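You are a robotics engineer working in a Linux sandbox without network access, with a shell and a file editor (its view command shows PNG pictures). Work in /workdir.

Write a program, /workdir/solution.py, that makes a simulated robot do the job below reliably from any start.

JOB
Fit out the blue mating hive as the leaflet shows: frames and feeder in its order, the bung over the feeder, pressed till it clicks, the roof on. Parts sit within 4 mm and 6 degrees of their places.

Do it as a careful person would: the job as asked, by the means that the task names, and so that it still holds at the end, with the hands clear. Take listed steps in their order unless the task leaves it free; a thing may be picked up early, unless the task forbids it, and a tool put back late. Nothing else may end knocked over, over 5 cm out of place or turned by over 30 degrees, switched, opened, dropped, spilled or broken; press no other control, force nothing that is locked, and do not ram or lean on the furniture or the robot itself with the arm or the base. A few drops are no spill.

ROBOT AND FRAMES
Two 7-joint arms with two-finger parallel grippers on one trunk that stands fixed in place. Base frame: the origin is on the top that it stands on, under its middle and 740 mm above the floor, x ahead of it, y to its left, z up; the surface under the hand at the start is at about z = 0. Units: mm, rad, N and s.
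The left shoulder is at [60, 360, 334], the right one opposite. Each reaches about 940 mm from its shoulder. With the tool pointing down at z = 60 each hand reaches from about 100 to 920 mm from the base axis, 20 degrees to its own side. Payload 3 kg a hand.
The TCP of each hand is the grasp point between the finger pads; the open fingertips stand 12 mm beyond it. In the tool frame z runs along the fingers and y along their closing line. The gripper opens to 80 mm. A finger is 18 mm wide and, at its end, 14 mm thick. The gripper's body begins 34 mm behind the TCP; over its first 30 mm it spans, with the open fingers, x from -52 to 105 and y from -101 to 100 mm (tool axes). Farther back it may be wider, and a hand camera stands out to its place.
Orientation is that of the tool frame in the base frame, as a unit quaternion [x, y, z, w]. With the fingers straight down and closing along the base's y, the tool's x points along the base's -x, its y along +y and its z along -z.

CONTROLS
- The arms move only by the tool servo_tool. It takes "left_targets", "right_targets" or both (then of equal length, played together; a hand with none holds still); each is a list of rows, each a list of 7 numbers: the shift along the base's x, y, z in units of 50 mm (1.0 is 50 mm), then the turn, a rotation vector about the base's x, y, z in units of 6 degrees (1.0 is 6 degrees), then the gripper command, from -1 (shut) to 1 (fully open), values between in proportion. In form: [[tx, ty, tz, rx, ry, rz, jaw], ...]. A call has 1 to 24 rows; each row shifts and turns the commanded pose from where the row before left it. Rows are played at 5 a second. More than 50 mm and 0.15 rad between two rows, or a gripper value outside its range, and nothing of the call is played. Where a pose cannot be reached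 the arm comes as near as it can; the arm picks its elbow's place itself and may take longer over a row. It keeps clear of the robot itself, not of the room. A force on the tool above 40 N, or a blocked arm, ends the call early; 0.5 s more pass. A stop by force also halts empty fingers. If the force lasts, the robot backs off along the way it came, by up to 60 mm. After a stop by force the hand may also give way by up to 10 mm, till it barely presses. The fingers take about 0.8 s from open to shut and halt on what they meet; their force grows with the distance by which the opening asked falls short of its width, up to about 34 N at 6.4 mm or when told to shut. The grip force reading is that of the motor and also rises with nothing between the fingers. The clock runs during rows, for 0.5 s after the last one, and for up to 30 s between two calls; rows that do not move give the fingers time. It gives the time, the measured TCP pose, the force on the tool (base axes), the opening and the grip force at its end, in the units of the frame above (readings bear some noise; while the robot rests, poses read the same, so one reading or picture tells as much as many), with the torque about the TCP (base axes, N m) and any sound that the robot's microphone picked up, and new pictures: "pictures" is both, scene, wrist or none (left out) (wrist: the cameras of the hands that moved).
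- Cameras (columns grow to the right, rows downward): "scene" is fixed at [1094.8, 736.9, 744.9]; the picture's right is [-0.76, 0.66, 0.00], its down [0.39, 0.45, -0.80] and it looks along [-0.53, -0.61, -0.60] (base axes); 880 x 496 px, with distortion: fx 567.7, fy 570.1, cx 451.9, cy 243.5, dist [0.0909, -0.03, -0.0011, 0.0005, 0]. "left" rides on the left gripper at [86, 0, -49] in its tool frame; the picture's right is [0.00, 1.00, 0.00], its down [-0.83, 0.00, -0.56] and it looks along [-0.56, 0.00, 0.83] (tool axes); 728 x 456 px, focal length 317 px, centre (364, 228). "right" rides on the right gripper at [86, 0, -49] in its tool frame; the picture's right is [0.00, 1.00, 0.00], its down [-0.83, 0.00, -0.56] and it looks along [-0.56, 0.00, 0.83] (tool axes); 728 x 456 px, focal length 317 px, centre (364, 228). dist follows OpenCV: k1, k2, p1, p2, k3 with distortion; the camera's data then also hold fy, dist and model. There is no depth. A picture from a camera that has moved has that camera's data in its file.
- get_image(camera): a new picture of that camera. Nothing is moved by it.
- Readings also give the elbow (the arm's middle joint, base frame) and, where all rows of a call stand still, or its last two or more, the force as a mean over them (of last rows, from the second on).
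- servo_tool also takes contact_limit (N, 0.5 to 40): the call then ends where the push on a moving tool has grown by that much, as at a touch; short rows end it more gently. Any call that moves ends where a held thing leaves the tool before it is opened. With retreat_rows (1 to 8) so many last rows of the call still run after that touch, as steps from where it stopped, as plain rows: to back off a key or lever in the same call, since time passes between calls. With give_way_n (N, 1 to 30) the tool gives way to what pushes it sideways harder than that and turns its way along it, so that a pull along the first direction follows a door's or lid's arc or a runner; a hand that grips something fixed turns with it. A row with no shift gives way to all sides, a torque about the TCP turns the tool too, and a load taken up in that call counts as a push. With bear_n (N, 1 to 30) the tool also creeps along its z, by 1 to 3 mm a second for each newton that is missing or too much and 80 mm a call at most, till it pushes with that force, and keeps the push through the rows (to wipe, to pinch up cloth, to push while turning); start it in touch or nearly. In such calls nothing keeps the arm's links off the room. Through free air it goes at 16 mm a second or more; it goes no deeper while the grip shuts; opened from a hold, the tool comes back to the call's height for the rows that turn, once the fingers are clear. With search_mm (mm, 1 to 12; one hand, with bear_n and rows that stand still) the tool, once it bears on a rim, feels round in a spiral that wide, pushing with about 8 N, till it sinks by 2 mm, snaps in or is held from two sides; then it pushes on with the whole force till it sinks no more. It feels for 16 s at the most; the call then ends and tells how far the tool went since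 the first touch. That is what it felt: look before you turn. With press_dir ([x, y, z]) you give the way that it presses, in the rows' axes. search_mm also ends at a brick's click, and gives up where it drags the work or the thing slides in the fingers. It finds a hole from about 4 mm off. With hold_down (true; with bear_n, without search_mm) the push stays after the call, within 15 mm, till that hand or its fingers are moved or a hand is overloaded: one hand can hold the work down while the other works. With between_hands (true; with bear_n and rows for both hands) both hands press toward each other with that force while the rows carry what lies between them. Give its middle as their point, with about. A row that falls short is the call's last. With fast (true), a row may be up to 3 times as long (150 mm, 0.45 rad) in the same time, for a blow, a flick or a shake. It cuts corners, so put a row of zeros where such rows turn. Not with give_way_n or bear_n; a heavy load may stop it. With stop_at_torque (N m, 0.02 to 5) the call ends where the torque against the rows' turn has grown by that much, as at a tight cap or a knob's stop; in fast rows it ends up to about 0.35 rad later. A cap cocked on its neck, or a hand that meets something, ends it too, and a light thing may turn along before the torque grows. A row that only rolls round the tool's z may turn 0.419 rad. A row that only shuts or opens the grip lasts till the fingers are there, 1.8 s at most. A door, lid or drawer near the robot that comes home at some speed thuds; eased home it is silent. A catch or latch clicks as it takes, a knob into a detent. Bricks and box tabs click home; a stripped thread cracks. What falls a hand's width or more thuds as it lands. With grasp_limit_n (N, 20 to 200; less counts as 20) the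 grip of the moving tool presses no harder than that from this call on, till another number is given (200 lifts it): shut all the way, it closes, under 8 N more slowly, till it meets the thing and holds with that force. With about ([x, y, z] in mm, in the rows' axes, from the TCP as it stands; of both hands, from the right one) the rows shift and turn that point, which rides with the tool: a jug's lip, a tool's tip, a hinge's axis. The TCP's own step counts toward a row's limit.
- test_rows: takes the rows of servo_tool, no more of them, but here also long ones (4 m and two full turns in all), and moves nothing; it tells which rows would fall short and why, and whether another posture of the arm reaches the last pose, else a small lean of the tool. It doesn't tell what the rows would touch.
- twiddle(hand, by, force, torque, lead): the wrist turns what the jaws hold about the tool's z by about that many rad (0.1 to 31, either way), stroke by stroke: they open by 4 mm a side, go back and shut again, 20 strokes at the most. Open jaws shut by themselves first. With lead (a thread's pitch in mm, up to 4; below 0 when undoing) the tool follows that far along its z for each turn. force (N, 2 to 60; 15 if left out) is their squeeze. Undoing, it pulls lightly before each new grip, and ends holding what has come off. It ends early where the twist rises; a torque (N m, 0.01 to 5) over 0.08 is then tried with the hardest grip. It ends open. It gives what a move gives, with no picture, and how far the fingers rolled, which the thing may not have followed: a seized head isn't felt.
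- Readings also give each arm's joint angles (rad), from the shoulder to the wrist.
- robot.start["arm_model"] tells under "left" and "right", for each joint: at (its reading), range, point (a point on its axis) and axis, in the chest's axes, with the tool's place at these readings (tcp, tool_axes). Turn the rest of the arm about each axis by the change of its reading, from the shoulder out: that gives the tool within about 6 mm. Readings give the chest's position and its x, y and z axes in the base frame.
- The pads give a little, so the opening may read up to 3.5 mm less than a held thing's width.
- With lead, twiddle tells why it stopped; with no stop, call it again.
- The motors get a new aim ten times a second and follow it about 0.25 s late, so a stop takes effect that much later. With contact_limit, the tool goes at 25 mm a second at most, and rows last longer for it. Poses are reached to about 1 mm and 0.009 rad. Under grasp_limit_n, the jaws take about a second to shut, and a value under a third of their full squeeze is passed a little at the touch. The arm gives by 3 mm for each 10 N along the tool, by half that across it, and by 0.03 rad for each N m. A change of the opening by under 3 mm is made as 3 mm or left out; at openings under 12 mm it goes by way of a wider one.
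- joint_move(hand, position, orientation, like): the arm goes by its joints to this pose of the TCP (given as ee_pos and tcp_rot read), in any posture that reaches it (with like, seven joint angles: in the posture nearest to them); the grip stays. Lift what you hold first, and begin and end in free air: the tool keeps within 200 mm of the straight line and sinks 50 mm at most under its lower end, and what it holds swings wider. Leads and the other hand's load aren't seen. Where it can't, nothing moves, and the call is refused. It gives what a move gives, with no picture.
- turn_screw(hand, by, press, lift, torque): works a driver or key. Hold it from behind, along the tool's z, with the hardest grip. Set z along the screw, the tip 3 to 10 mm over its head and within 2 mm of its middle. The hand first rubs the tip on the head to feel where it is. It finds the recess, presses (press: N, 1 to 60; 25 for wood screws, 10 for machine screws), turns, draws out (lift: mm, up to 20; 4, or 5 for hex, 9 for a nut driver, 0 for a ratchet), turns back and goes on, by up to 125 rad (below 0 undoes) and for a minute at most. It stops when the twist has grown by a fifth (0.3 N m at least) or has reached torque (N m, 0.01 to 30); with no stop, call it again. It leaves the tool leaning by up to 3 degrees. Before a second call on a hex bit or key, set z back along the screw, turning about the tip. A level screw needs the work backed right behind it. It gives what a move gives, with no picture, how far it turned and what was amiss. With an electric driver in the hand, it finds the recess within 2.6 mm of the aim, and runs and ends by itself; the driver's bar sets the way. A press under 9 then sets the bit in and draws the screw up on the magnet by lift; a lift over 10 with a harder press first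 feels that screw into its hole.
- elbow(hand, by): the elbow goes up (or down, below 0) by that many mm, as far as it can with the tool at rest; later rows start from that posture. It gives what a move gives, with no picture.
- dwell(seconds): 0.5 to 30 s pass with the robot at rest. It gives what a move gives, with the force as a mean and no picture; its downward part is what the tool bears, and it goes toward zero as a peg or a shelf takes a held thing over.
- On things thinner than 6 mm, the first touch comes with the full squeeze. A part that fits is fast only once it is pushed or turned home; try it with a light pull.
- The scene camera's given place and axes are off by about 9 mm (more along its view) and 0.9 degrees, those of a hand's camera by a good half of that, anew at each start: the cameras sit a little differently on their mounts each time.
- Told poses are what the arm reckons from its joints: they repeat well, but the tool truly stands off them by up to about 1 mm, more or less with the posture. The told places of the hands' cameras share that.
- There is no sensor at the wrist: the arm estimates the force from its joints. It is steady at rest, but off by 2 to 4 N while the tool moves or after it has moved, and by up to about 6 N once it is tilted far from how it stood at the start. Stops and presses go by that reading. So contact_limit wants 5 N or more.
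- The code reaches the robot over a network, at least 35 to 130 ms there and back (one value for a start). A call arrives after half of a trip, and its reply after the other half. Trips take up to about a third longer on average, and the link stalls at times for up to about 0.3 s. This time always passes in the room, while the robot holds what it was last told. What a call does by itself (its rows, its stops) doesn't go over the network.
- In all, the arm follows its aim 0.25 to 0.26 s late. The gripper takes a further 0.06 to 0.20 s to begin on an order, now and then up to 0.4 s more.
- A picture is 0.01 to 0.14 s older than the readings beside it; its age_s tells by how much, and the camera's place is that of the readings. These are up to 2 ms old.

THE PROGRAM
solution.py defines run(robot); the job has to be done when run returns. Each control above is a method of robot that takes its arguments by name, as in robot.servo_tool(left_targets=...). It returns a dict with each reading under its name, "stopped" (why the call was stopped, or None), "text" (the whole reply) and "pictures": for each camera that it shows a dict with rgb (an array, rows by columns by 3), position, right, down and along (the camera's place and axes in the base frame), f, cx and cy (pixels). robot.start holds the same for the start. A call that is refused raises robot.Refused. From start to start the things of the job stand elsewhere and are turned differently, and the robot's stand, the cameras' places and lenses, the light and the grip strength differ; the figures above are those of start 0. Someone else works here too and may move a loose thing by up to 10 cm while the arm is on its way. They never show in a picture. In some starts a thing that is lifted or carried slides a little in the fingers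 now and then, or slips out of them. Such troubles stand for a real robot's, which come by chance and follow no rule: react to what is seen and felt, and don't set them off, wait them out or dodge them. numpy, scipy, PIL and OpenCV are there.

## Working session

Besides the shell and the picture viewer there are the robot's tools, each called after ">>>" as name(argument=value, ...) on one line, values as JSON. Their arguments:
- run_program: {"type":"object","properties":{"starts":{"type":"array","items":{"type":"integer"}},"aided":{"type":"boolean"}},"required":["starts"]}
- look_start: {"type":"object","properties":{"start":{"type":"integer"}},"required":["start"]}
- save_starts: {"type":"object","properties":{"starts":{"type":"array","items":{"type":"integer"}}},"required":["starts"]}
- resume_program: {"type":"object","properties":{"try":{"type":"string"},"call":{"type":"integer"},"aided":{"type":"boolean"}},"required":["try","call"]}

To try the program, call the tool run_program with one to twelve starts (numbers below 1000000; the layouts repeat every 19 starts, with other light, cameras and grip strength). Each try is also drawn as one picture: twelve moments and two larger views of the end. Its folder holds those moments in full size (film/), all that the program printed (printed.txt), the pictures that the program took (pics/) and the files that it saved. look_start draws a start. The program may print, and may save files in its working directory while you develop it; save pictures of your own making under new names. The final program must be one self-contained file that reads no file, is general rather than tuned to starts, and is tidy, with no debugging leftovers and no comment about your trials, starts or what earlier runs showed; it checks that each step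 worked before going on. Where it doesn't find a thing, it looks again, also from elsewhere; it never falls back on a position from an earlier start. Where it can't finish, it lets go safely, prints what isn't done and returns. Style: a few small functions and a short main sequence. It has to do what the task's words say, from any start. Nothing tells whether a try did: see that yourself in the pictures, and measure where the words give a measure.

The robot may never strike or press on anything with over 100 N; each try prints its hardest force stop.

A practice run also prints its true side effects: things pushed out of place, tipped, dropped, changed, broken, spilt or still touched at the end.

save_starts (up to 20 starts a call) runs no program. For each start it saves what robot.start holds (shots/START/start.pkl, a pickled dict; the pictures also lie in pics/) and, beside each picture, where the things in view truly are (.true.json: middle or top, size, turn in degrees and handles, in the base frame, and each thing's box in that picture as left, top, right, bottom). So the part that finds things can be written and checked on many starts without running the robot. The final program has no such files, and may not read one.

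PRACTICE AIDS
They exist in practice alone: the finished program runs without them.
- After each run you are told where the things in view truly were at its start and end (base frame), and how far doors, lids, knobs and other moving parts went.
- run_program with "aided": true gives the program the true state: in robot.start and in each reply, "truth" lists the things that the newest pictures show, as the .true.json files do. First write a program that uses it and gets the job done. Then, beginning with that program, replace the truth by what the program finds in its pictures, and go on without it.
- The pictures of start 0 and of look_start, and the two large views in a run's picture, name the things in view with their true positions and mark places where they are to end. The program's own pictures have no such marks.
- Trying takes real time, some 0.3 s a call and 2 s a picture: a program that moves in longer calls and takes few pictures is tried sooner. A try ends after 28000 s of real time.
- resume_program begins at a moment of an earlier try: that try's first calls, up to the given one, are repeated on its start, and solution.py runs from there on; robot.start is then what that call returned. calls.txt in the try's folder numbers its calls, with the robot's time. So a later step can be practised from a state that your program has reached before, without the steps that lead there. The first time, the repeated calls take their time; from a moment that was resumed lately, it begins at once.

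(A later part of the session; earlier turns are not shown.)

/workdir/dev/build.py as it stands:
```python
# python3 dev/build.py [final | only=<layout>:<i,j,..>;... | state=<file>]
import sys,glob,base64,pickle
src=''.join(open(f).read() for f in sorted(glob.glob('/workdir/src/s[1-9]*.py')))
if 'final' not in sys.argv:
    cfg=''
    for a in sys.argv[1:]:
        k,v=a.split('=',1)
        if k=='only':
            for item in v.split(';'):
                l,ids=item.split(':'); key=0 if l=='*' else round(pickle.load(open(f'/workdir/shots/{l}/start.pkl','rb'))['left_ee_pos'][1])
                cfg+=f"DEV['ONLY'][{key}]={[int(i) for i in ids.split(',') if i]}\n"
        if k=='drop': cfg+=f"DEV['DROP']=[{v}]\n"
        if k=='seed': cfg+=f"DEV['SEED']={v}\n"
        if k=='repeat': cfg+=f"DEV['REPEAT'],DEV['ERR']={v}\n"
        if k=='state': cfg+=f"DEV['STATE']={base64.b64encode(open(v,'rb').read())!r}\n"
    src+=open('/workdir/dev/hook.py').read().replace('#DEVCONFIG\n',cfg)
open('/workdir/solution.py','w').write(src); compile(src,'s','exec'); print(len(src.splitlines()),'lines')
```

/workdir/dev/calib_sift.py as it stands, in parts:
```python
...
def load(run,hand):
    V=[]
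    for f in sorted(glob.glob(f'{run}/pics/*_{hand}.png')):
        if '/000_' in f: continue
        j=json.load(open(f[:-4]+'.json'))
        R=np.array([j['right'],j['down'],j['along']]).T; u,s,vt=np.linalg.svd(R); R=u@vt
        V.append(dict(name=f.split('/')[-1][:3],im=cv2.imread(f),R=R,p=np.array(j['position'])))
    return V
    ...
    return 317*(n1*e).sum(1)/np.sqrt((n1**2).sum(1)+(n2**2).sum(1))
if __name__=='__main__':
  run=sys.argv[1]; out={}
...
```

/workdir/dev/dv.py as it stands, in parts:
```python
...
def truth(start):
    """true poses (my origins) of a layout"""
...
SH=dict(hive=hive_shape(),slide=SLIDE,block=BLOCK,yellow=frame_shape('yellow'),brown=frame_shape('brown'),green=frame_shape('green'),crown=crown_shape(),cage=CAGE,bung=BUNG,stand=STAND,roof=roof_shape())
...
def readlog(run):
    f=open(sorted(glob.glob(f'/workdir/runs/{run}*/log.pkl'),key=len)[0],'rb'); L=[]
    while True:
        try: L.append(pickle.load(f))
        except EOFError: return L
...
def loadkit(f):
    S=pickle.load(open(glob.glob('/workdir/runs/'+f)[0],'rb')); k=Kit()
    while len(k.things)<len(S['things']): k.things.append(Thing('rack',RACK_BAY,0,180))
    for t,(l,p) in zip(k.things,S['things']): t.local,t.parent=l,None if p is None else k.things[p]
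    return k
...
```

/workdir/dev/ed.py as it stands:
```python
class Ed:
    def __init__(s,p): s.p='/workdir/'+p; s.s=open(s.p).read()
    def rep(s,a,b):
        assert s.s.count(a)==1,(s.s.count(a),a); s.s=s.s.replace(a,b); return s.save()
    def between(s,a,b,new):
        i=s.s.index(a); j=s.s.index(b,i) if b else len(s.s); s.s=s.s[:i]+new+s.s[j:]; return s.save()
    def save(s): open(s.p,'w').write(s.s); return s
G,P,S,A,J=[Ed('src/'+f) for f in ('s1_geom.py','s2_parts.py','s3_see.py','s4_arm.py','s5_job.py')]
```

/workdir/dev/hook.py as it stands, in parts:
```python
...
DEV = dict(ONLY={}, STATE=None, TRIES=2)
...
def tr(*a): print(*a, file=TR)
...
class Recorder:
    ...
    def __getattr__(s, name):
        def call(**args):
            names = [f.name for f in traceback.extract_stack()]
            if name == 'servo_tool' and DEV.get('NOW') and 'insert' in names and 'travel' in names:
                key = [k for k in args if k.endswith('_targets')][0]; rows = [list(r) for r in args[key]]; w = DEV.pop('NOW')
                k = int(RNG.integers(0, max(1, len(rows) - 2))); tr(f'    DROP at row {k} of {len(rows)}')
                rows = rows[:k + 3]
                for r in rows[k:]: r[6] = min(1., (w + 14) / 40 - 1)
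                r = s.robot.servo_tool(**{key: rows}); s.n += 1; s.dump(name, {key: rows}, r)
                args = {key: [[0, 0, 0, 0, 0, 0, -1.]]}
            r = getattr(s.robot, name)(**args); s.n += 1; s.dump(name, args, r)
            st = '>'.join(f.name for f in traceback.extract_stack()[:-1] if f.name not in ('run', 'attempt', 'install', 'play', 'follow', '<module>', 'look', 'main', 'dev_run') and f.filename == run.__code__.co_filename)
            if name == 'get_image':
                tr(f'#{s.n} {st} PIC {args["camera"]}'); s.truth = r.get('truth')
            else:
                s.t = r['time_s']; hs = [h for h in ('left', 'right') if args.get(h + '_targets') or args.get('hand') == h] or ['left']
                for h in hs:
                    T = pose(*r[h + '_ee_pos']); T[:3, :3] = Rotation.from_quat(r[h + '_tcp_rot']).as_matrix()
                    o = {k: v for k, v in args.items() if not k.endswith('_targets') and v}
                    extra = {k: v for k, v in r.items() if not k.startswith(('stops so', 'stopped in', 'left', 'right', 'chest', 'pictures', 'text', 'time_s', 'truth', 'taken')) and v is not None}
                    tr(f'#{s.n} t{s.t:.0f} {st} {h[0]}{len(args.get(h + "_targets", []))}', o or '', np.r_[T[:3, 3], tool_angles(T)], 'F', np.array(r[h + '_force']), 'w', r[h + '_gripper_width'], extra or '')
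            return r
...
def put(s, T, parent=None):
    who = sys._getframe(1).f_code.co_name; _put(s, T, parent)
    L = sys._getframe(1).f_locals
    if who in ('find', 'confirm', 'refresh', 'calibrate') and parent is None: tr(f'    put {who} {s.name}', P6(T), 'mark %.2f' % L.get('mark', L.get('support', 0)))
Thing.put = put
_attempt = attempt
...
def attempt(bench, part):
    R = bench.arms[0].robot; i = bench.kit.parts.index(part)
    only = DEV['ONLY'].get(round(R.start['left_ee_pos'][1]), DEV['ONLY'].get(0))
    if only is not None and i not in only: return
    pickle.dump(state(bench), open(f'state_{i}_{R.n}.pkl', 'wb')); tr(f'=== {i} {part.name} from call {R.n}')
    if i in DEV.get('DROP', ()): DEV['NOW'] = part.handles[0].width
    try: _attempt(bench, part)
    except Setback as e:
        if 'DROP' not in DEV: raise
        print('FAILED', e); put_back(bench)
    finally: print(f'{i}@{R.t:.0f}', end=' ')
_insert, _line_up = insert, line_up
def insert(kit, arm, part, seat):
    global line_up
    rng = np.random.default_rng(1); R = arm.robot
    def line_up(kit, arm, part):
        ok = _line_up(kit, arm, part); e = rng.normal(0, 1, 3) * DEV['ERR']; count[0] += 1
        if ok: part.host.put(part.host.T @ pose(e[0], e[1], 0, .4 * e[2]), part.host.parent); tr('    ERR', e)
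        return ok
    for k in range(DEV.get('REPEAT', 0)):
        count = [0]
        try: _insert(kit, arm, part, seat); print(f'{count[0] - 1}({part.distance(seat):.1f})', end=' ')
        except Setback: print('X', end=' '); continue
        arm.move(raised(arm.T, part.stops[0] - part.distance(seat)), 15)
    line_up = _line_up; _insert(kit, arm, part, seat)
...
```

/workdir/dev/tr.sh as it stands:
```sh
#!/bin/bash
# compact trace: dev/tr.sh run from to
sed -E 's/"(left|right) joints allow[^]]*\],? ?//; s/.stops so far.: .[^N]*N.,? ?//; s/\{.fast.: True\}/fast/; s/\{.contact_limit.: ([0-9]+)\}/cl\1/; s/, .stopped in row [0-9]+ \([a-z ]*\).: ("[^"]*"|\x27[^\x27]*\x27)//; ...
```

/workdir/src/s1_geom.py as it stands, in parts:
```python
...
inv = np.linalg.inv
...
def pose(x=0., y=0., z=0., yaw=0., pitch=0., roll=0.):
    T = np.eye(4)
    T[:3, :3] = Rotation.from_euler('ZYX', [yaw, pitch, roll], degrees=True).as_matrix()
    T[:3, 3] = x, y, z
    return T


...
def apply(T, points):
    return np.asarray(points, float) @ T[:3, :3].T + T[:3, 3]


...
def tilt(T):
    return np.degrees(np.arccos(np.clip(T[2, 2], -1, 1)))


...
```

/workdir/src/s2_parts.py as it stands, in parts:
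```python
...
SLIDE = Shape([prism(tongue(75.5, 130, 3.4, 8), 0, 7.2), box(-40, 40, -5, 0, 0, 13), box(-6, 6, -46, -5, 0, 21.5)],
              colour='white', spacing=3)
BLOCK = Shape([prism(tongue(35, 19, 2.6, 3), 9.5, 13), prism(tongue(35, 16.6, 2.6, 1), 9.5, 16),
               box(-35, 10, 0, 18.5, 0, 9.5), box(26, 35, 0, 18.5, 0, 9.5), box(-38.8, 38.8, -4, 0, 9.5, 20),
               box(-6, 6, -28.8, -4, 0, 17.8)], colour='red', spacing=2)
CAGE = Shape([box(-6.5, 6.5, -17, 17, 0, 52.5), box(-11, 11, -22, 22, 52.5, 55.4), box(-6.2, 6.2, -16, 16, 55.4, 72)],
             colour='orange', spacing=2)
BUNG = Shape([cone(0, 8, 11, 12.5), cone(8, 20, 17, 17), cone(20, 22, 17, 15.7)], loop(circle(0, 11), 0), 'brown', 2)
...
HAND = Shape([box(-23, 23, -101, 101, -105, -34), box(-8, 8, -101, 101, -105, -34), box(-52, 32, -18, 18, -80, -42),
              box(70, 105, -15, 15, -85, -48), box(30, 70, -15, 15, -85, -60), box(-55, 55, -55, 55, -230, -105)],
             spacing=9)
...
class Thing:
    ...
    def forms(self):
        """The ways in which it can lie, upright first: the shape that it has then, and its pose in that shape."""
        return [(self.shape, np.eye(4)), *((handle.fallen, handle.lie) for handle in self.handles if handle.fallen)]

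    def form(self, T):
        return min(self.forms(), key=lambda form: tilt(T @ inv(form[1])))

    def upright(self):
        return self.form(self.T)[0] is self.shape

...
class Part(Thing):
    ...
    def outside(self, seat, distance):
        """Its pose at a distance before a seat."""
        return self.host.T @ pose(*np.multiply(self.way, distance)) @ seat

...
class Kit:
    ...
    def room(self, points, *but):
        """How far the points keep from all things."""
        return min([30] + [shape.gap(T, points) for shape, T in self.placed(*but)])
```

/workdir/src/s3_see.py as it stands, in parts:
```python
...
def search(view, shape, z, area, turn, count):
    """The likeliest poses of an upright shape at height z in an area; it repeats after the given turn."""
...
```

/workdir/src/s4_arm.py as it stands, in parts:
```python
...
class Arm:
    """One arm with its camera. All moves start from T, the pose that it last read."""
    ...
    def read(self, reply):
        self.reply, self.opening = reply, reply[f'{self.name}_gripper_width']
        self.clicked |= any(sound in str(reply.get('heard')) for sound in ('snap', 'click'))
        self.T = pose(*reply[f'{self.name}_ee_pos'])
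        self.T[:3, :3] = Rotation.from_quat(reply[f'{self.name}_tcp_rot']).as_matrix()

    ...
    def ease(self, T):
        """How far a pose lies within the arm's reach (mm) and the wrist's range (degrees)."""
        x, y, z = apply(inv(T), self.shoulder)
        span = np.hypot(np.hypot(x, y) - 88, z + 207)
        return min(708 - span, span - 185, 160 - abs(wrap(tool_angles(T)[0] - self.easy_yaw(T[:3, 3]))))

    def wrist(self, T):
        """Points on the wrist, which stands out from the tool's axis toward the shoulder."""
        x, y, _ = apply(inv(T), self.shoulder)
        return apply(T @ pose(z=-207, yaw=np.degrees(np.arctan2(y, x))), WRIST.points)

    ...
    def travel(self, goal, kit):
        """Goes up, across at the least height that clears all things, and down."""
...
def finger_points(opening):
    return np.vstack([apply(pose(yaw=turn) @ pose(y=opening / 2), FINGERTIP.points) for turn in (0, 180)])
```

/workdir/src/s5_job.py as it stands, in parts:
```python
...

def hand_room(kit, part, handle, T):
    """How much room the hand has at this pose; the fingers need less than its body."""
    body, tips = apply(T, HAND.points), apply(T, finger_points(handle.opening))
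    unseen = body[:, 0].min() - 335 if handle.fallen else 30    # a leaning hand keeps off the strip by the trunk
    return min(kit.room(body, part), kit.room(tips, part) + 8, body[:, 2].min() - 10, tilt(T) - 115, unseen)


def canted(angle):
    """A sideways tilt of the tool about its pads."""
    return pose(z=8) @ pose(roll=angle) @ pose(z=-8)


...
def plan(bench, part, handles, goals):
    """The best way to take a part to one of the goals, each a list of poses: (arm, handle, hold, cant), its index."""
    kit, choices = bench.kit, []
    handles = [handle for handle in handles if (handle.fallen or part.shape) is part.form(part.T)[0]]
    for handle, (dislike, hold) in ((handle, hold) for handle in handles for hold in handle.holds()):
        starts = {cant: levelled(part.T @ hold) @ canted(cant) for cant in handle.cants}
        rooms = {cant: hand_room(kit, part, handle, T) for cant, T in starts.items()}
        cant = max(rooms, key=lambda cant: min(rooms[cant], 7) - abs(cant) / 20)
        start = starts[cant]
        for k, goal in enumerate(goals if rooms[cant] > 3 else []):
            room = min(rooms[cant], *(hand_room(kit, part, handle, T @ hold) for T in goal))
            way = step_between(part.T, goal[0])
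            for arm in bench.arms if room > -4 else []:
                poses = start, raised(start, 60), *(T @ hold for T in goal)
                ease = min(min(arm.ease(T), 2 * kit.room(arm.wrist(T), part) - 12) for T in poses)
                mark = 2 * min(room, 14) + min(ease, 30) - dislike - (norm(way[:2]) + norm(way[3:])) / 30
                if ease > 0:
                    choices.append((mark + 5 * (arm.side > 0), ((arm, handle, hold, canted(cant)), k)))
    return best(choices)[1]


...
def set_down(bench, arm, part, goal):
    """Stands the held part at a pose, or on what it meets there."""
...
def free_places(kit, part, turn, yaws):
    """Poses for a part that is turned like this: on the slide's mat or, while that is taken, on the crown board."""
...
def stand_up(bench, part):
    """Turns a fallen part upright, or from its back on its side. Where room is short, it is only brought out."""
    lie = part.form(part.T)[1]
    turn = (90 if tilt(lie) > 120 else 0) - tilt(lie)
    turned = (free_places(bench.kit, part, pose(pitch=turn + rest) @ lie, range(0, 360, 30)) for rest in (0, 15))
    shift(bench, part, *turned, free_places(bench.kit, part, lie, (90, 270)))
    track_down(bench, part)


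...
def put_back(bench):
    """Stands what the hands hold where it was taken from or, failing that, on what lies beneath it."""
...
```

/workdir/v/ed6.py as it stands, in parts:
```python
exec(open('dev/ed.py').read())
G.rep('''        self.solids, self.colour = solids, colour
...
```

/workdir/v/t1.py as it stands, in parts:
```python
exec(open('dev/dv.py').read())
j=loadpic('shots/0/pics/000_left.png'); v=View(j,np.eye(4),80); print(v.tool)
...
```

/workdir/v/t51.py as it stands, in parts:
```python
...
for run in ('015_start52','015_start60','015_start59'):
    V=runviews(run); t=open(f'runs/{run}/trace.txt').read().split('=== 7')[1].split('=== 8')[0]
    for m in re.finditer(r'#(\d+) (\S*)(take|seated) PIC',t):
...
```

```bash
cd /workdir && python3 - <<'E'
exec(open('dev/ed.py').read())
H=Ed('dev/hook.py')
H.rep("k = int(RNG.integers(0, max(1, len(rows) - 2)))","k = int(RNG.integers(0, min(DEV.get('ROWS', 4), max(1, len(rows) - 2))))")
H.rep("if who in ('find', 'confirm', 'refresh', 'calibrate')","if who in ('find', 'track_down', 'confirm', 'refresh', 'calibrate')")
H.between("    if i in DEV.get('DROP', ()): DEV['NOW']","_insert, _line_up","""    cycles = DEV.get('CYCLES', 1) if i in DEV.get('DROP', ()) else 0; orig = part.T
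    try:
        for c in range(cycles):
            DEV['NOW'] = part.handles[0].width; DEV['BACK'] = (bench, orig) if c < cycles - 1 else None; tr(f'--- cycle {c}')
            try: _attempt(bench, part); print('OK')
            except Cycle: print('ok')
        if not cycles: _attempt(bench, part)
    except Setback as e:
        if 'DROP' not in DEV: raise
        print('FAILED', e); put_back(bench); part.astray = False
    finally: DEV['BACK'] = None; DEV.pop('NOW', 0); print(f'{i}@{R.t:.0f}', end=' ')
class Cycle(Exception): pass
_print = print
def print(*a, **k):
    if 'DROP' in DEV and a and 'file' not in k and str(a[0]).startswith('Trying again'): tr('    !! ' + a[0]); return _print(a[0].split(', as ')[1].replace('the ', '').replace('entrance ', '').replace('queen ', '')[:-1] + ';', end=' ')
    _print(*a, **k)
""")
H.rep("""    rng = np.random.default_rng(1); R = arm.robot
""","""    rng = np.random.default_rng(1); R = arm.robot
    if DEV.get('BACK') and not DEV.get('NOW'):
        arm.travel(part.outside(seat, part.stops[0]) @ inv(part.local), kit); _line_up(kit, arm, part); bench, orig = DEV['BACK']
        set_down(bench, arm, part, min((orig @ pose(yaw=y) for y in range(0, 360, max(part.turn, 30))), key=lambda T: -arm.ease(T @ inv(part.local)))); raise Cycle
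""")
B=Ed('dev/build.py')
B.rep("        if k=='seed'","        if k in('cycles','rows'): cfg+=f\"DEV['{k.upper()}']={v}\\n\"\n        if k=='seed'")
E
cat > v/t60.py <<'E'
# offline: which fallen parts can be stood up, from the mat and from where they fall
exec(open('dev/dv.py').read())
class B: pass
def mkbench(f):
    S=pickle.load(open(glob.glob('runs/'+f)[0],'rb')); k=loadkit(f); k.mat=S['mat']; b=B(); b.kit=k; b.arms=[]
    for n in('left','right'):
        a=Arm.__new__(Arm); a.name=n; a.side=1 if n=='left' else -1; a.shoulder=np.array([60,360*a.side,334]); b.arms.append(a)
    return b
def tryup(b,part):
    lie=part.form(part.T)[1]; turn=(90 if tilt(lie)>120 else 0)-tilt(lie); out=''
    L=[free_places(b.kit,part,pose(pitch=turn+r)@lie,range(0,360,30)) for r in (0,15)]+[free_places(b.kit,part,lie,(90,270))]
    for c,goals in zip('012',L):
        if plan(b,part,part.handles,[[T] for T in goals]): return c
    return '-'
if __name__=='__main__':
  for run in sys.argv[1].split(','):
    for i in (1,9,10):
        b=mkbench(f'{run}/state_{i}_*'); part=b.kit.parts[i]; T0=part.T
        for sh,lie in part.forms()[1:]:
            r=[]
            for spot_ in [(*b.kit.mat+(0,45),10),(*T0[:2,3]+((0,0) if i!=10 else (-45,0)),10 if i!=1 else T0[2,3])]:
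                s=''
                for yaw in range(0,360,90):
                    part.put(pose(*spot_,yaw)@lie); s+=tryup(b,part)
                r.append(s)
            print(run,part.name,round(tilt(lie)),r,flush=True)
E
export OMP_NUM_THREADS=1; (time python3 v/t60.py 017_start67 > v/o1.txt 2>&1 & python3 v/t60.py 017_start78 > v/o2.txt 2>&1; wait); cat v/o1.txt v/o2.txt
```

```text
017_start67 entrance block 90 ['1121', '0122']
017_start67 entrance block 163 ['0110', '0021']
017_start67 queen cage 85 ['0020', '00--']
017_start67 queen cage 84 ['0020', '002-']
017_start67 bung 53 ['0000', '0-2-']
017_start67 bung 90 ['1121', '2-2-']
017_start67 bung 180 ['1121', '2-2-']
017_start78 entrance block 90 ['1121', '0010']
017_start78 entrance block 163 ['0010', '0010']
017_start78 queen cage 85 ['0220', '0---']
017_start78 queen cage 84 ['0220', '0--0']
017_start78 bung 53 ['0000', '----']
017_start78 bung 90 ['1121', '----']
017_start78 bung 180 ['1122', '----']
real	6m5.336s
user	5m53.719s
sys	0m0.225s
```

```bash
cd /workdir && python3 - <<'E'
exec(open('dev/ed.py').read())
J.between('def hand_room(','def canted(','''def room_about(kit, part, points):
    """How far points keep from other things. Over a fallen part the hand leans far, so it also shuns the leaflet."""
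    return min(kit.room(points, part), 30 if part.upright() else (points @ (1, 0, .33)).min() - 340)


def hand_room(kit, part, handle, T):
    """How much room the hand has at this pose; the fingers need less than its body."""
    body, tips = apply(T, HAND.points), apply(T, finger_points(handle.opening))
    return min(room_about(kit, part, body), kit.room(tips, part) + 8, body[:, 2].min() - 10, tilt(T) - 115)


''')
J.rep("2 * kit.room(arm.wrist(T), part) - 12)","2 * room_about(kit, part, arm.wrist(T)) - 12)")
J.rep("lie, (90, 270)))","lie, (0, -45, -90)))")
E
sed -i 's/lie,(90,270)/lie,(0,-45,-90)/' v/t60.py
python3 dev/build.py 'only=*:0,1,8,9,10' drop=1,9,10 cycles=2 seed=1
```

```text
1430 lines
```

>>> run_program(starts=[72,69,67,78,73,74], aided=true)

```text
start 72: the program ran to its end; ended at 4868 s after 960 calls; force stops 0; side effects: hv cage on the floor; picture: runs/018_start72/film.png
truly, at the start (base frame, mm): hive body middle [320.0, 279.0, 79.0], turned -18.0 degrees; floor slide middle [588.0, 172.0, 21.0], turned -1.0 degrees; entrance block middle [675.0, 328.0, 19.0], turned 7.0 degrees; yellow wax frame middle [387.0, 541.0, 69.0], turned 94.0 degrees; brown comb frame middle [393.0, 462.0, 69.0], turned 94.0 degrees; brown comb frame middle [381.0, 621.0, 69.0], turned 94.0 degrees; yellow wax frame middle [378.0, 661.0, 69.0], turned 94.0 degrees; yellow wax frame middle [390.0, 502.0, 69.0], turned 94.0 degrees; frame feeder middle [384.0, 581.0, 69.0], turned 94.0 degrees; crown board middle [544.0, 636.0, 24.0], turned 94.0 degrees; queen cage middle [651.0, -33.0, 46.0], turned 175.0 degrees; hive roof middle [525.0, -257.0, 49.0], turned -61.0 degrees; cork bung middle [499.0, -45.0, 32.0], turned 87.0 degrees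; front hive board middle [588.0, 218.0, 5.0], turned 89.0 degrees; right hive board middle [475.0, 568.0, 54.0], turned 94.0 degrees; left hive board middle [533.0, -155.0, 33.0], turned 87.0 degrees
truly, at the end (base frame, mm): hive body middle [386.0, 270.0, 79.0], turned 91.0 degrees; floor slide middle [413.0, 271.0, 31.0], turned 91.0 degrees; entrance block middle [459.0, 342.0, 54.0], turned 91.0 degrees; yellow wax frame middle [387.0, 541.0, 69.0], turned 94.0 degrees; brown comb frame middle [393.0, 462.0, 69.0], turned 94.0 degrees; brown comb frame middle [381.0, 621.0, 69.0], turned 94.0 degrees; yellow wax frame middle [378.0, 661.0, 69.0], turned 94.0 degrees; yellow wax frame middle [390.0, 502.0, 69.0], turned 94.0 degrees; frame feeder middle [384.0, 581.0, 69.0], turned 94.0 degrees; crown board middle [376.0, 270.0, 164.0], turned 91.0 degrees; queen cage middle [1535.0, -31.0, -730.0], turned -58.0 degrees; hive roof middle [510.0, -265.0, 52.0], turned -50.0 degrees; right hive board middle [475.0, 568.0, 54.0], turned 94.0 degrees; new carrot seed tin middle [230.0, 930.0, 141.0], turned 106.0 degrees
right arm was held up; something is in way of hive body; 0@393 block slipped out; ok
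block slipped out; OK
1@543 8@574 cage slipped out; cage is not to be seen; cage cannot be taken; cage cannot be taken; cage cannot be taken; cage cannot be taken; cage cannot be taken; something is in way of cage; FAILED the queen cage would not go into its place
9@1356 bung slipped out; fingers missed bung; fingers missed bung; bung cannot be taken; bung is not to be seen; bung is not to be seen; bung is not to be seen; bung is not to be seen; bung is not to be seen; FAILED the bung would not go into its place
10@4848

start 69: the program ran to its end; ended at 1603 s after 373 calls; force stops 0; side effects: hv cage on the floor; picture: runs/018_start69/film.png
truly, at the start (base frame, mm): hive body middle [404.0, 231.0, 79.0], turned 89.0 degrees; floor slide middle [600.0, 156.0, 21.0], turned 0.0 degrees; entrance block middle [605.0, 300.0, 20.0], turned 90.0 degrees; yellow wax frame middle [444.0, 504.0, 69.0], turned 90.0 degrees; brown comb frame middle [444.0, 424.0, 69.0], turned 90.0 degrees; brown comb frame middle [444.0, 584.0, 69.0], turned 90.0 degrees; yellow wax frame middle [444.0, 624.0, 69.0], turned 90.0 degrees; yellow wax frame middle [444.0, 464.0, 69.0], turned 90.0 degrees; frame feeder middle [444.0, 544.0, 69.0], turned 90.0 degrees; crown board middle [624.0, 523.0, 24.0], turned 90.0 degrees; queen cage middle [662.0, 17.0, 46.0], turned -134.0 degrees; hive roof middle [567.0, -197.0, 49.0], turned 94.0 degrees; cork bung middle [496.0, -2.0, 32.0], turned 88.0 degrees; left hive board middle [532.0, -111.0, 33.0], turned 88.0 degrees; right hive board middle [534.0, 524.0, 54.0], turned 90.0 degrees; front hive board middle [600.0, 202.0, 5.0], turned 90.0 degrees
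truly, at the end (base frame, mm): hive body middle [404.0, 232.0, 79.0], turned 89.0 degrees; floor slide middle [431.0, 232.0, 31.0], turned 89.0 degrees; entrance block middle [633.0, 359.0, 16.0], turned -25.0 degrees; yellow wax frame middle [444.0, 504.0, 69.0], turned 90.0 degrees; brown comb frame middle [444.0, 424.0, 69.0], turned 90.0 degrees; brown comb frame middle [444.0, 584.0, 69.0], turned 90.0 degrees; yellow wax frame middle [444.0, 624.0, 69.0], turned 90.0 degrees; yellow wax frame middle [444.0, 464.0, 69.0], turned 90.0 degrees; frame feeder middle [444.0, 544.0, 69.0], turned 90.0 degrees; crown board middle [396.0, 231.0, 164.0], turned 89.0 degrees; queen cage middle [631.0, -305.0, -730.0], turned 128.0 degrees; hive roof middle [567.0, -197.0, 49.0], turned 94.0 degrees; cork bung middle [513.0, -43.0, 29.0], turned 106.0 degrees
0@184 block slipped out; block has shifted in fingers; something is in way of block; FAILED the entrance block would not go into its place
1@561 8@605 cage slipped out; cage cannot be taken; cage cannot be taken; cage cannot be taken; fingers missed cage; FAILED the queen cage would not go into its place
9@1258 bung slipped out; bung cannot be taken; bung cannot be taken; bung cannot be taken; bung cannot be taken; bung cannot be taken; bung cannot be taken; bung cannot be taken; bung cannot be taken; FAILED the bung would not go into its place
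10@1587

start 67: the program ran to its end; ended at 1262 s after 380 calls; force stops 1, the hardest at 40 N; side effects: none; picture: runs/018_start67/film.png
truly, at the start (base frame, mm): hive body middle [396.0, 236.0, 79.0], turned 88.0 degrees; floor slide middle [613.0, 128.0, 21.0], turned 3.0 degrees; entrance block middle [610.0, 272.0, 20.0], turned 93.0 degrees; yellow wax frame middle [414.0, 518.0, 69.0], turned 91.0 degrees; brown comb frame middle [415.0, 438.0, 69.0], turned 91.0 degrees; brown comb frame middle [412.0, 598.0, 69.0], turned 91.0 degrees; yellow wax frame middle [411.0, 638.0, 69.0], turned 91.0 degrees; yellow wax frame middle [414.0, 478.0, 69.0], turned 91.0 degrees; frame feeder middle [413.0, 558.0, 69.0], turned 91.0 degrees; crown board middle [593.0, 542.0, 24.0], turned 91.0 degrees; queen cage middle [627.0, -17.0, 46.0], turned 17.0 degrees; hive roof middle [594.0, -216.0, 47.0], turned -85.0 degrees; cork bung middle [457.0, -31.0, 32.0], turned 93.0 degrees; right hive board middle [503.0, 540.0, 54.0], turned 91.0 degrees; left hive board middle [503.0, -137.0, 33.0], turned 93.0 degrees; front hive board middle [610.0, 174.0, 5.0], turned 93.0 degrees
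truly, at the end (base frame, mm): hive body middle [397.0, 216.0, 79.0], turned 88.0 degrees; floor slide middle [424.0, 215.0, 31.0], turned 88.0 degrees; entrance block middle [474.0, 283.0, 54.0], turned 88.0 degrees; yellow wax frame middle [414.0, 518.0, 69.0], turned 91.0 degrees; brown comb frame middle [415.0, 438.0, 69.0], turned 91.0 degrees; brown comb frame middle [412.0, 598.0, 69.0], turned 91.0 degrees; yellow wax frame middle [411.0, 638.0, 69.0], turned 91.0 degrees; yellow wax frame middle [414.0, 478.0, 69.0], turned 91.0 degrees; frame feeder middle [413.0, 558.0, 69.0], turned 91.0 degrees; crown board middle [539.0, -10.0, 126.0], turned 119.0 degrees; queen cage middle [545.0, -41.0, 103.0], turned 115.0 degrees; hive roof middle [592.0, -216.0, 47.0], turned -84.0 degrees; cork bung middle [496.0, 66.0, 149.0], turned -66.0 degrees; right hive board middle [503.0, 540.0, 54.0], turned 91.0 degrees; new carrot seed tin middle [230.0, 930.0, 141.0], turned 106.0 degrees
0@172 block slipped out; ok
block slipped out; OK
1@328 8@358 cage slipped out; ok
cage slipped out; OK
9@643 bung slipped out; something is in way of bung; ok
bung slipped out; bung cannot be taken; right arm was held up; bung does not find its seat; something is in way of bung; something is in way of bung; something is in way of bung; something is in way of bung; something is in way of bung; FAILED the bung would not go into its place
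10@1257

start 78: the program ran to its end; ended at 1647 s after 470 calls; force stops 1, the hardest at 45 N; side effects: none; picture: runs/018_start78/film.png
truly, at the start (base frame, mm): hive body middle [416.0, -93.0, 79.0], turned 90.0 degrees; floor slide middle [612.0, -145.0, 21.0], turned 2.0 degrees; entrance block middle [612.0, -1.0, 20.0], turned 92.0 degrees; yellow wax frame middle [394.0, 207.0, 69.0], turned 92.0 degrees; brown comb frame middle [397.0, 127.0, 69.0], turned 92.0 degrees; brown comb frame middle [392.0, 287.0, 69.0], turned 92.0 degrees; yellow wax frame middle [391.0, 327.0, 69.0], turned 92.0 degrees; yellow wax frame middle [395.0, 167.0, 69.0], turned 92.0 degrees; frame feeder middle [393.0, 247.0, 69.0], turned 92.0 degrees; crown board middle [602.0, 291.0, 24.0], turned 98.0 degrees; queen cage middle [649.0, -331.0, 46.0], turned 85.0 degrees; hive roof middle [494.0, -543.0, 49.0], turned 94.0 degrees; cork bung middle [486.0, -342.0, 32.0], turned 96.0 degrees; front hive board middle [611.0, -99.0, 5.0], turned 92.0 degrees; right hive board middle [484.0, 230.0, 54.0], turned 92.0 degrees; left hive board middle [536.0, -445.0, 33.0], turned 96.0 degrees
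truly, at the end (base frame, mm): hive body middle [414.0, -92.0, 79.0], turned 91.0 degrees; floor slide middle [441.0, -91.0, 31.0], turned 91.0 degrees; entrance block middle [487.0, -21.0, 54.0], turned 91.0 degrees; yellow wax frame middle [394.0, 207.0, 69.0], turned 92.0 degrees; brown comb frame middle [397.0, 127.0, 69.0], turned 92.0 degrees; brown comb frame middle [392.0, 287.0, 69.0], turned 92.0 degrees; yellow wax frame middle [391.0, 327.0, 69.0], turned 92.0 degrees; yellow wax frame middle [395.0, 167.0, 69.0], turned 92.0 degrees; frame feeder middle [393.0, 247.0, 69.0], turned 92.0 degrees; crown board middle [404.0, -91.0, 164.0], turned 91.0 degrees; queen cage middle [618.0, -147.0, 46.0], turned -94.0 degrees; hive roof middle [494.0, -543.0, 49.0], turned 94.0 degrees; cork bung middle [405.0, -170.0, 169.0], turned 66.0 degrees; new carrot seed tin middle [230.0, 630.0, 141.0], turned 106.0 degrees; stone dish middle [420.0, 650.0, 146.0], turned 166.0 degrees; new spinach seed tin middle [230.0, 682.0, 141.0], turned 88.0 degrees
0@171 block slipped out; ok
block slipped out; OK
1@353 crown board slipped out; 8@440 cage slipped out; left arm was held up; left arm was held up; left arm was held up; left arm was held up; left arm was held up; left arm was held up; FAILED the queen cage would not go into its place
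9@1010 bung slipped out; bung cannot be taken; something is in way of bung; something is in way of bung; something is in way of bung; bung slipped out; bung is not to be seen; bung is not to be seen; bung is not to be seen; FAILED the bung would not go into its place
10@1632

start 73: the program ran to its end; ended at 2681 s after 573 calls; force stops 0; side effects: none; picture: runs/018_start73/film.png
truly, at the start (base frame, mm): hive body middle [397.0, -12.0, 79.0], turned 93.0 degrees; floor slide middle [593.0, -41.0, 21.0], turned -4.0 degrees; entrance block middle [609.0, 102.0, 20.0], turned 86.0 degrees; yellow wax frame middle [393.0, 323.0, 69.0], turned 97.0 degrees; brown comb frame middle [403.0, 243.0, 69.0], turned 97.0 degrees; brown comb frame middle [382.0, 402.0, 69.0], turned 97.0 degrees; yellow wax frame middle [377.0, 442.0, 69.0], turned 97.0 degrees; yellow wax frame middle [398.0, 283.0, 69.0], turned 97.0 degrees; frame feeder middle [387.0, 362.0, 69.0], turned 97.0 degrees; crown board middle [591.0, 372.0, 24.0], turned 89.0 degrees; queen cage middle [583.0, -245.0, 50.0], turned 84.0 degrees; hive roof middle [518.0, -391.0, 49.0], turned 174.0 degrees; cork bung middle [493.0, -235.0, 32.0], turned 84.0 degrees; front hive board middle [596.0, 5.0, 5.0], turned 86.0 degrees; right hive board middle [479.0, 354.0, 54.0], turned 97.0 degrees
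truly, at the end (base frame, mm): hive body middle [397.0, -11.0, 79.0], turned 93.0 degrees; floor slide middle [424.0, -10.0, 31.0], turned 93.0 degrees; entrance block middle [624.0, 33.0, 20.0], turned 51.0 degrees; yellow wax frame middle [393.0, 323.0, 69.0], turned 97.0 degrees; brown comb frame middle [403.0, 243.0, 69.0], turned 97.0 degrees; brown comb frame middle [382.0, 402.0, 69.0], turned 97.0 degrees; yellow wax frame middle [377.0, 442.0, 69.0], turned 97.0 degrees; yellow wax frame middle [398.0, 283.0, 69.0], turned 97.0 degrees; frame feeder middle [387.0, 362.0, 69.0], turned 97.0 degrees; crown board middle [389.0, -11.0, 164.0], turned 93.0 degrees; queen cage middle [514.0, -249.0, 61.0], turned -4.0 degrees; hive roof middle [518.0, -391.0, 49.0], turned 174.0 degrees; cork bung middle [494.0, -235.0, 32.0], turned 79.0 degrees; new carrot seed tin middle [230.0, 730.0, 141.0], turned 106.0 degrees; stone dish middle [420.0, 750.0, 146.0], turned 166.0 degrees; new spinach seed tin middle [230.0, 782.0, 141.0], turned 88.0 degrees
block slipped out; 0@241 block slipped out; right arm was held up; right arm was held up; block slipped out; right arm was held up; block slipped out; right arm was held up; FAILED the entrance block would not go into its place
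1@747 8@779 cage slipped out; cage cannot be taken; cage cannot be taken; cage cannot be taken; cage cannot be taken; cage cannot be taken; cage cannot be taken; cage cannot be taken; cage cannot be taken; FAILED the queen cage would not go into its place
9@1110 bung is not to be seen; bung is not to be seen; bung is not to be seen; bung is not to be seen; bung is not to be seen; left arm was held up; left arm was held up; bung is not to be seen; bung is not to be seen; FAILED the bung would not go into its place
10@2660

start 74: the program ran to its end; ended at 915 s after 277 calls; force stops 0; side effects: none; picture: runs/018_start74/film.png
truly, at the start (base frame, mm): hive body middle [393.0, -21.0, 79.0], turned 93.0 degrees; floor slide middle [614.0, -56.0, 21.0], turned 2.0 degrees; entrance block middle [614.0, 88.0, 20.0], turned 92.0 degrees; yellow wax frame middle [399.0, 355.0, 69.0], turned 84.0 degrees; brown comb frame middle [391.0, 276.0, 69.0], turned 84.0 degrees; brown comb frame middle [407.0, 435.0, 69.0], turned 84.0 degrees; yellow wax frame middle [411.0, 475.0, 69.0], turned 84.0 degrees; yellow wax frame middle [395.0, 316.0, 69.0], turned 84.0 degrees; frame feeder middle [403.0, 395.0, 69.0], turned 84.0 degrees; crown board middle [603.0, 400.0, 24.0], turned 78.0 degrees; queen cage middle [641.0, -244.0, 46.0], turned -159.0 degrees; hive roof middle [521.0, -411.0, 49.0], turned -179.0 degrees; cork bung middle [477.0, -261.0, 32.0], turned 91.0 degrees; stone dish middle [420.0, 750.0, 146.0], turned 166.0 degrees; right hive board middle [490.0, 366.0, 54.0], turned 84.0 degrees; front hive board middle [612.0, -10.0, 5.0], turned 92.0 degrees
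truly, at the end (base frame, mm): hive body middle [390.0, -20.0, 79.0], turned 94.0 degrees; floor slide middle [417.0, -18.0, 31.0], turned 94.0 degrees; entrance block middle [459.0, 56.0, 54.0], turned 94.0 degrees; yellow wax frame middle [399.0, 355.0, 69.0], turned 84.0 degrees; brown comb frame middle [391.0, 276.0, 69.0], turned 84.0 degrees; brown comb frame middle [407.0, 435.0, 69.0], turned 84.0 degrees; yellow wax frame middle [411.0, 475.0, 69.0], turned 84.0 degrees; yellow wax frame middle [395.0, 316.0, 69.0], turned 84.0 degrees; frame feeder middle [403.0, 395.0, 69.0], turned 84.0 degrees; crown board middle [381.0, -19.0, 164.0], turned 94.0 degrees; queen cage middle [383.0, -55.0, 142.0], turned -86.0 degrees; hive roof middle [521.0, -411.0, 49.0], turned -179.0 degrees; cork bung middle [505.0, -309.0, 27.0], turned 8.0 degrees; new carrot seed tin middle [230.0, 730.0, 141.0], turned 106.0 degrees; stone dish middle [420.0, 750.0, 146.0], turned 166.0 degrees; new spinach seed tin middle [230.0, 782.0, 141.0], turned 88.0 degrees
0@188 block slipped out; ok
block slipped out; OK
1@353 8@384 cage slipped out; ok
cage slipped out; OK
9@562 bung slipped out; bung cannot be taken; bung cannot be taken; bung cannot be taken; bung cannot be taken; bung cannot be taken; bung cannot be taken; bung cannot be taken; bung cannot be taken; FAILED the bung would not go into its place
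10@895
```

```bash
cd /workdir; cat > v/t58.py <<'E'
# after each drop: finds and truth.   runs parts maxlines
exec(open('dev/dv.py').read())
import re
W={0:'slide',1:'entrance',8:'crown',9:'cage',10:'bung',11:'roof'}
for run in sys.argv[1].split(','):
    t=open(glob.glob(f'runs/{run}/trace.txt')[0]).read(); L=readlog(run)
    for i in map(int,sys.argv[2].split(',')):
        if f'=== {i} ' not in t: continue
        sec=t.split(f'=== {i} ')[1].split('===')[0]; n=0; k=0; print('==',run,W[i]); last=None
        for l in sec.splitlines():
            m=re.match(r'#(\d+) ',l)
            if m: n=int(m[1])
            if 'DROP' in l: print(l); k=0
            if k>int(sys.argv[3]): continue
            if '!!' in l and 'slipped' not in l: print(f'    #{n}',l.split(', as ')[1])
            if m and ('take>fingers' in l or 'set_down>feel' in l or 'take>feel' in l): print('      ',re.sub(r' +',' ',re.sub(r"\{.*?\}|F \[.*?\]|\{.*",'',l)).replace('stand_up>shift>','^').replace('make_ready>shift>','~')[:100])
            if re.search(r'put (find|confirm|track_down) (?!hive)',l):
                tr=[(t['centre'],t['yaw'],t['tilt']) for t in L[n][2].get('truth') or [] if W[i] in t['name']]
                q=re.search(r'put (\w+) [a-z ]*\[([^\]]*)\] mark (.*)',l); T=pose(*map(float,q[2].split())); sh={0:SLIDE,1:BLOCK,8:SH['crown'],9:CAGE,10:BUNG,11:SH['roof']}[i]
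                k+=1
                print(f'  #{n} {q[1][:5]} {q[3]}',apply(T,sh.middle).round().astype(int),'tilt %.0f'%tilt(T),'| true',str(tr).replace('.0',''))
E
W=170 dev/tr.sh 018_start72 26 50 | grep -v line_up; python3 v/t58.py 018_start69,018_start73 1 6
```

```text
#26 t89 survey>find>look_again>look_down>travel l19 fast [409.5 615.5 276.2 -0.1 30 0.2] F [0.2 -0.8 -0.2] w 80 
#27 survey>find>look_again>look_down PIC left
 put find yellow frame [390.1 501.7 116.8 94.3 0.2 0.1] mark 0.94
#28 t92 survey>find>look_again>look_down>travel l6 fast [407.5 656.4 275.3 -0.4 29.7 -0.4] F [0.1 -1.2 0.8] w 80 
#29 survey>find>look_again>look_down PIC left
 put find yellow frame [387.3 541.6 116.9 94.2 0.2 0.1] mark 0.89
 put find crown board [543.2 637.2 10.1 94.1 -0.2 0] mark 0.91
 put find queen cage [650.9 -30.8 11 175.6 0.4 -0.1] mark 0.87
 put find bung [499.7 -42.9 21.6 -0.5 0 -0.1] mark 0.81
 put find roof [524.6 -256.1 11.4 119.4 -0.3 -0.1] mark 0.95
=== 0 floor slide from call 29
#30 t105 clear_front>look_down>travel l14 fast [463.7 141.5 365.9 0.3 30.4 0] F [0.7 -0.9 0.5] w 80 
#31 clear_front>look_down PIC left
#32 t108 clear_front>look_down>travel l10 fast [463.8 411.4 365.2 0.1 29.9 0.3] F [1.4 -1.1 -0.7] w 80 
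#33 clear_front>look_down PIC left
#34 t118 clear_front>shift>take>use>park>travel l10 fast [319.9 600 430.6 -2.5 -0.1 -0.1] F [-0.6 0.7 0.7] w 80 
#35 t124 clear_front>shift>take>travel r22 fast [344 352.4 187.8 -18.2 -0.1 -0.3] F [0.1 -1.6 0.2] w 49.9 
#36 clear_front>shift>take>confirm PIC right
 put confirm hive body [323 286.5 -0.8 -18.2 -0.2 -0.3] mark 0.93
#37 t126 clear_front>shift>take>move r2 [343.7 351.6 162 -18.2 0 0.5] F [1.7 -1.2 1.4] w 49.9 
#38 t128 clear_front>shift>take>feel r8 cl9 [343.9 351.7 127.4 -18.3 -0.5 0.1] F [2.8 -0.4 1.9] w 49.9 
#39 t129 clear_front>shift>take>fingers r1 [343.8 351.7 127.3 -18.3 -0.4 -0.1] F [2.3 -0.1 1.8] w 20 
#40 t130 clear_front>shift>take r3 [343.4 352.4 150.9 -18.3 -0.5 0.4] F [0.3 -0.3 -7.7] w 20 
#41 t135 clear_front>shift>set_down>travel r19 [330 314 151.8 29.9 0.4 -0.1] F [1.7 1.9 -7.5] w 20 
 !! Trying again, as the right arm was held up.
#42 t140 put_back>set_down>travel r12 [344.5 351.9 152.6 -17.7 -1.1 -0.5] F [0.5 0.2 -8.9] w 20 
#43 t142 put_back>set_down>feel r11 cl7 [342.7 352.2 127.7 -18.3 0 -0.5] F [0.8 0.1 -6.7] w 20 
#44 t144 put_back>set_down>let_go>release>fingers r1 [342.6 351.3 125.9 -18.4 -0.1 -0.2] F [1.9 0.3 1.4] w 49.9 
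#45 t146 put_back>set_down>let_go>move r4 [342.5 351.3 196.4 -18.3 -0.1 -0.2] F [1.4 -0.8 1.9] w 49.9 
#46 t151 refresh>look_down>use>park>travel r22 fast [320.4 -600.4 429 2.3 0 0.1] F [0.8 -1.5 0.2] w 49.9 
#47 t155 refresh>look_down>travel l11 fast [336.4 290.7 335.6 0 30.1 -0.1] F [0.8 -1.1 -0.7] w 80 
#48 refresh>look_down PIC left
 put refresh hive body [321.3 288.3 0 -18.3 0 0] mark 0.98
#49 t158 track_down>look_down>travel l11 fast [606.3 134.2 294.7 0.1 29.8 0.3] F [0.2 -0.6 0.8] w 80 
#50 track_down>look_down PIC left
== 018_start69 entrance
  #71 confi 0.95 [624 439  28] tilt 0 | true [([624, 439, 28], 90, 0)]
       #73 t191 take>feel l8 [640.0 438.8 36.1 179.8 -27.9 -0.1] w 31.8 
       #74 t192 take>fingers l1 [640.0 438.9 36.2 179.9 -27.8 -0.1] w 11.1 
    DROP at row 3 of 10
  #83 track 0.76 [630 357  22] tilt 20 | true [([632, 359, 16], -25, 170)]
  #85 confi 0.64 [630 357  25] tilt 16 | true [([632, 359, 16], -25, 170)]
       #87 t244 take>feel l8 [ 635.4 370.3 36.0 -116.3 -14.2 0.2] w 32.2 
       #88 t245 take>fingers l1 [ 635.4 370.4 36.0 -116.3 -14.2 0.2] w 10.4 
    #92 the entrance block has shifted in the fingers.
       #94 t263 put_back>set_down>feel l23 [ 635.5 371.1 35.0 -116.3 -14.2 8.2] w 10.7 
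  #102 track 0.80 [632 358  20] tilt 8 | true [([632, 359, 16], -24, 170)]
  #104 confi 0.63 [629 349  19] tilt 11 | true [([632, 359, 16], -24, 170)]
       #106 t310 take>feel l8 [ 635.7 362.7 40.2 -116.6 -21.6 0.8] w 32.6 
    #107 something is in the way of the entrance block.
  #113 track 0.78 [632 360  22] tilt 11 | true [([633, 359, 16], -25, 171)]
  #119 track 0.85 [632 360  22] tilt 10 | true [([633, 359, 16], -25, 171)]
  #125 track 0.82 [632 360  22] tilt 10 | true [([633, 359, 16], -25, 171)]
== 018_start73 entrance
  #84 confi 0.76 [601 201  25] tilt 90 | true [([600, 200, 25], 85, 90)]
       #86 t264 ^take>feel l7 [601.4 200.6 41.2 175.0 0.3 -0.0] w 32.0 
       #87 t265 ^take>fingers l1 [601.4 200.6 41.1 175.0 0.3 -0.0] w 12.0 
       #90 t276 ^set_down>feel l23 [595.0 48.4 51.2 -89.6 -0.0 0.2] w 12.0 
  #96 track 0.89 [596  49  33] tilt 92 | true [([595, 46, 35], -180, 90)]
  #99 confi 0.74 [594  45  34] tilt 91 | true [([595, 46, 35], -180, 90)]
       #101 t330 ^take>feel r7 [594.5 46.2 52.7 90.5 -28.7 0.1] w 32.0 
       #102 t331 ^take>fingers r1 [594.5 46.2 52.7 90.4 -28.8 0.1] w 12.0 
       #106 t346 ^set_down>feel r23 [608.9 38.8 29.3 -30.0 46.9 -0.1] w 12.0 
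  #113 track 0.99 [597  48  22] tilt 0 | true [([597, 46, 20], 60, 0)]
  #115 confi 0.91 [598  47  21] tilt 0 | true [([597, 46, 20], 60, 0)]
       #117 t394 take>feel l7 [611.5 38.9 28.1 150.2 -27.8 0.1] w 31.8 
       #118 t395 take>fingers l1 [611.6 38.9 28.2 150.2 -27.8 0.1] w 11.3 
    DROP at row 1 of 12
  #127 track 0.97 [599  53  22] tilt 0 | true [([599, 52, 20], 54, 0)]
    #129 the right arm was held up.
  #136 track 0.99 [599  53  22] tilt 1 | true [([599, 52, 20], 54, 0)]
  #139 confi 0.91 [599  52  20] tilt 0 | true [([599, 52, 20], 54, 0)]
       #141 t490 take>feel r8 [612.1 42.1 28.1 143.9 -27.9 0.3] w 32.0 
       #142 t492 take>fingers r1 [612.1 42.9 28.4 143.8 -27.8 0.3] w 11.3 
    #144 the right arm was held up.
       #146 t502 put_back>set_down>feel r23 [611.1 42.6 28.3 143.9 -27.6 0.2] w 11.3 
  #155 track 0.98 [599  54  22] tilt 1 | true [([598, 52, 20], 54, 0)]
  #158 confi 0.93 [598  52  20] tilt 0 | true [([598, 52, 20], 54, 0)]
       #160 t555 take>feel r7 [611.7 43.2 27.7 144.5 -28.5 -0.1] w 32.3 
       #161 t557 take>fingers r1 [611.7 43.2 27.6 144.5 -28.5 -0.1] w 11.3 
  #169 track 0.99 [608  48  22] tilt 1 | true [([608, 46, 20], 54, 0)]
  #172 confi 0.91 [607  46  20] tilt 0 | true [([608, 46, 20], 54, 0)]
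```

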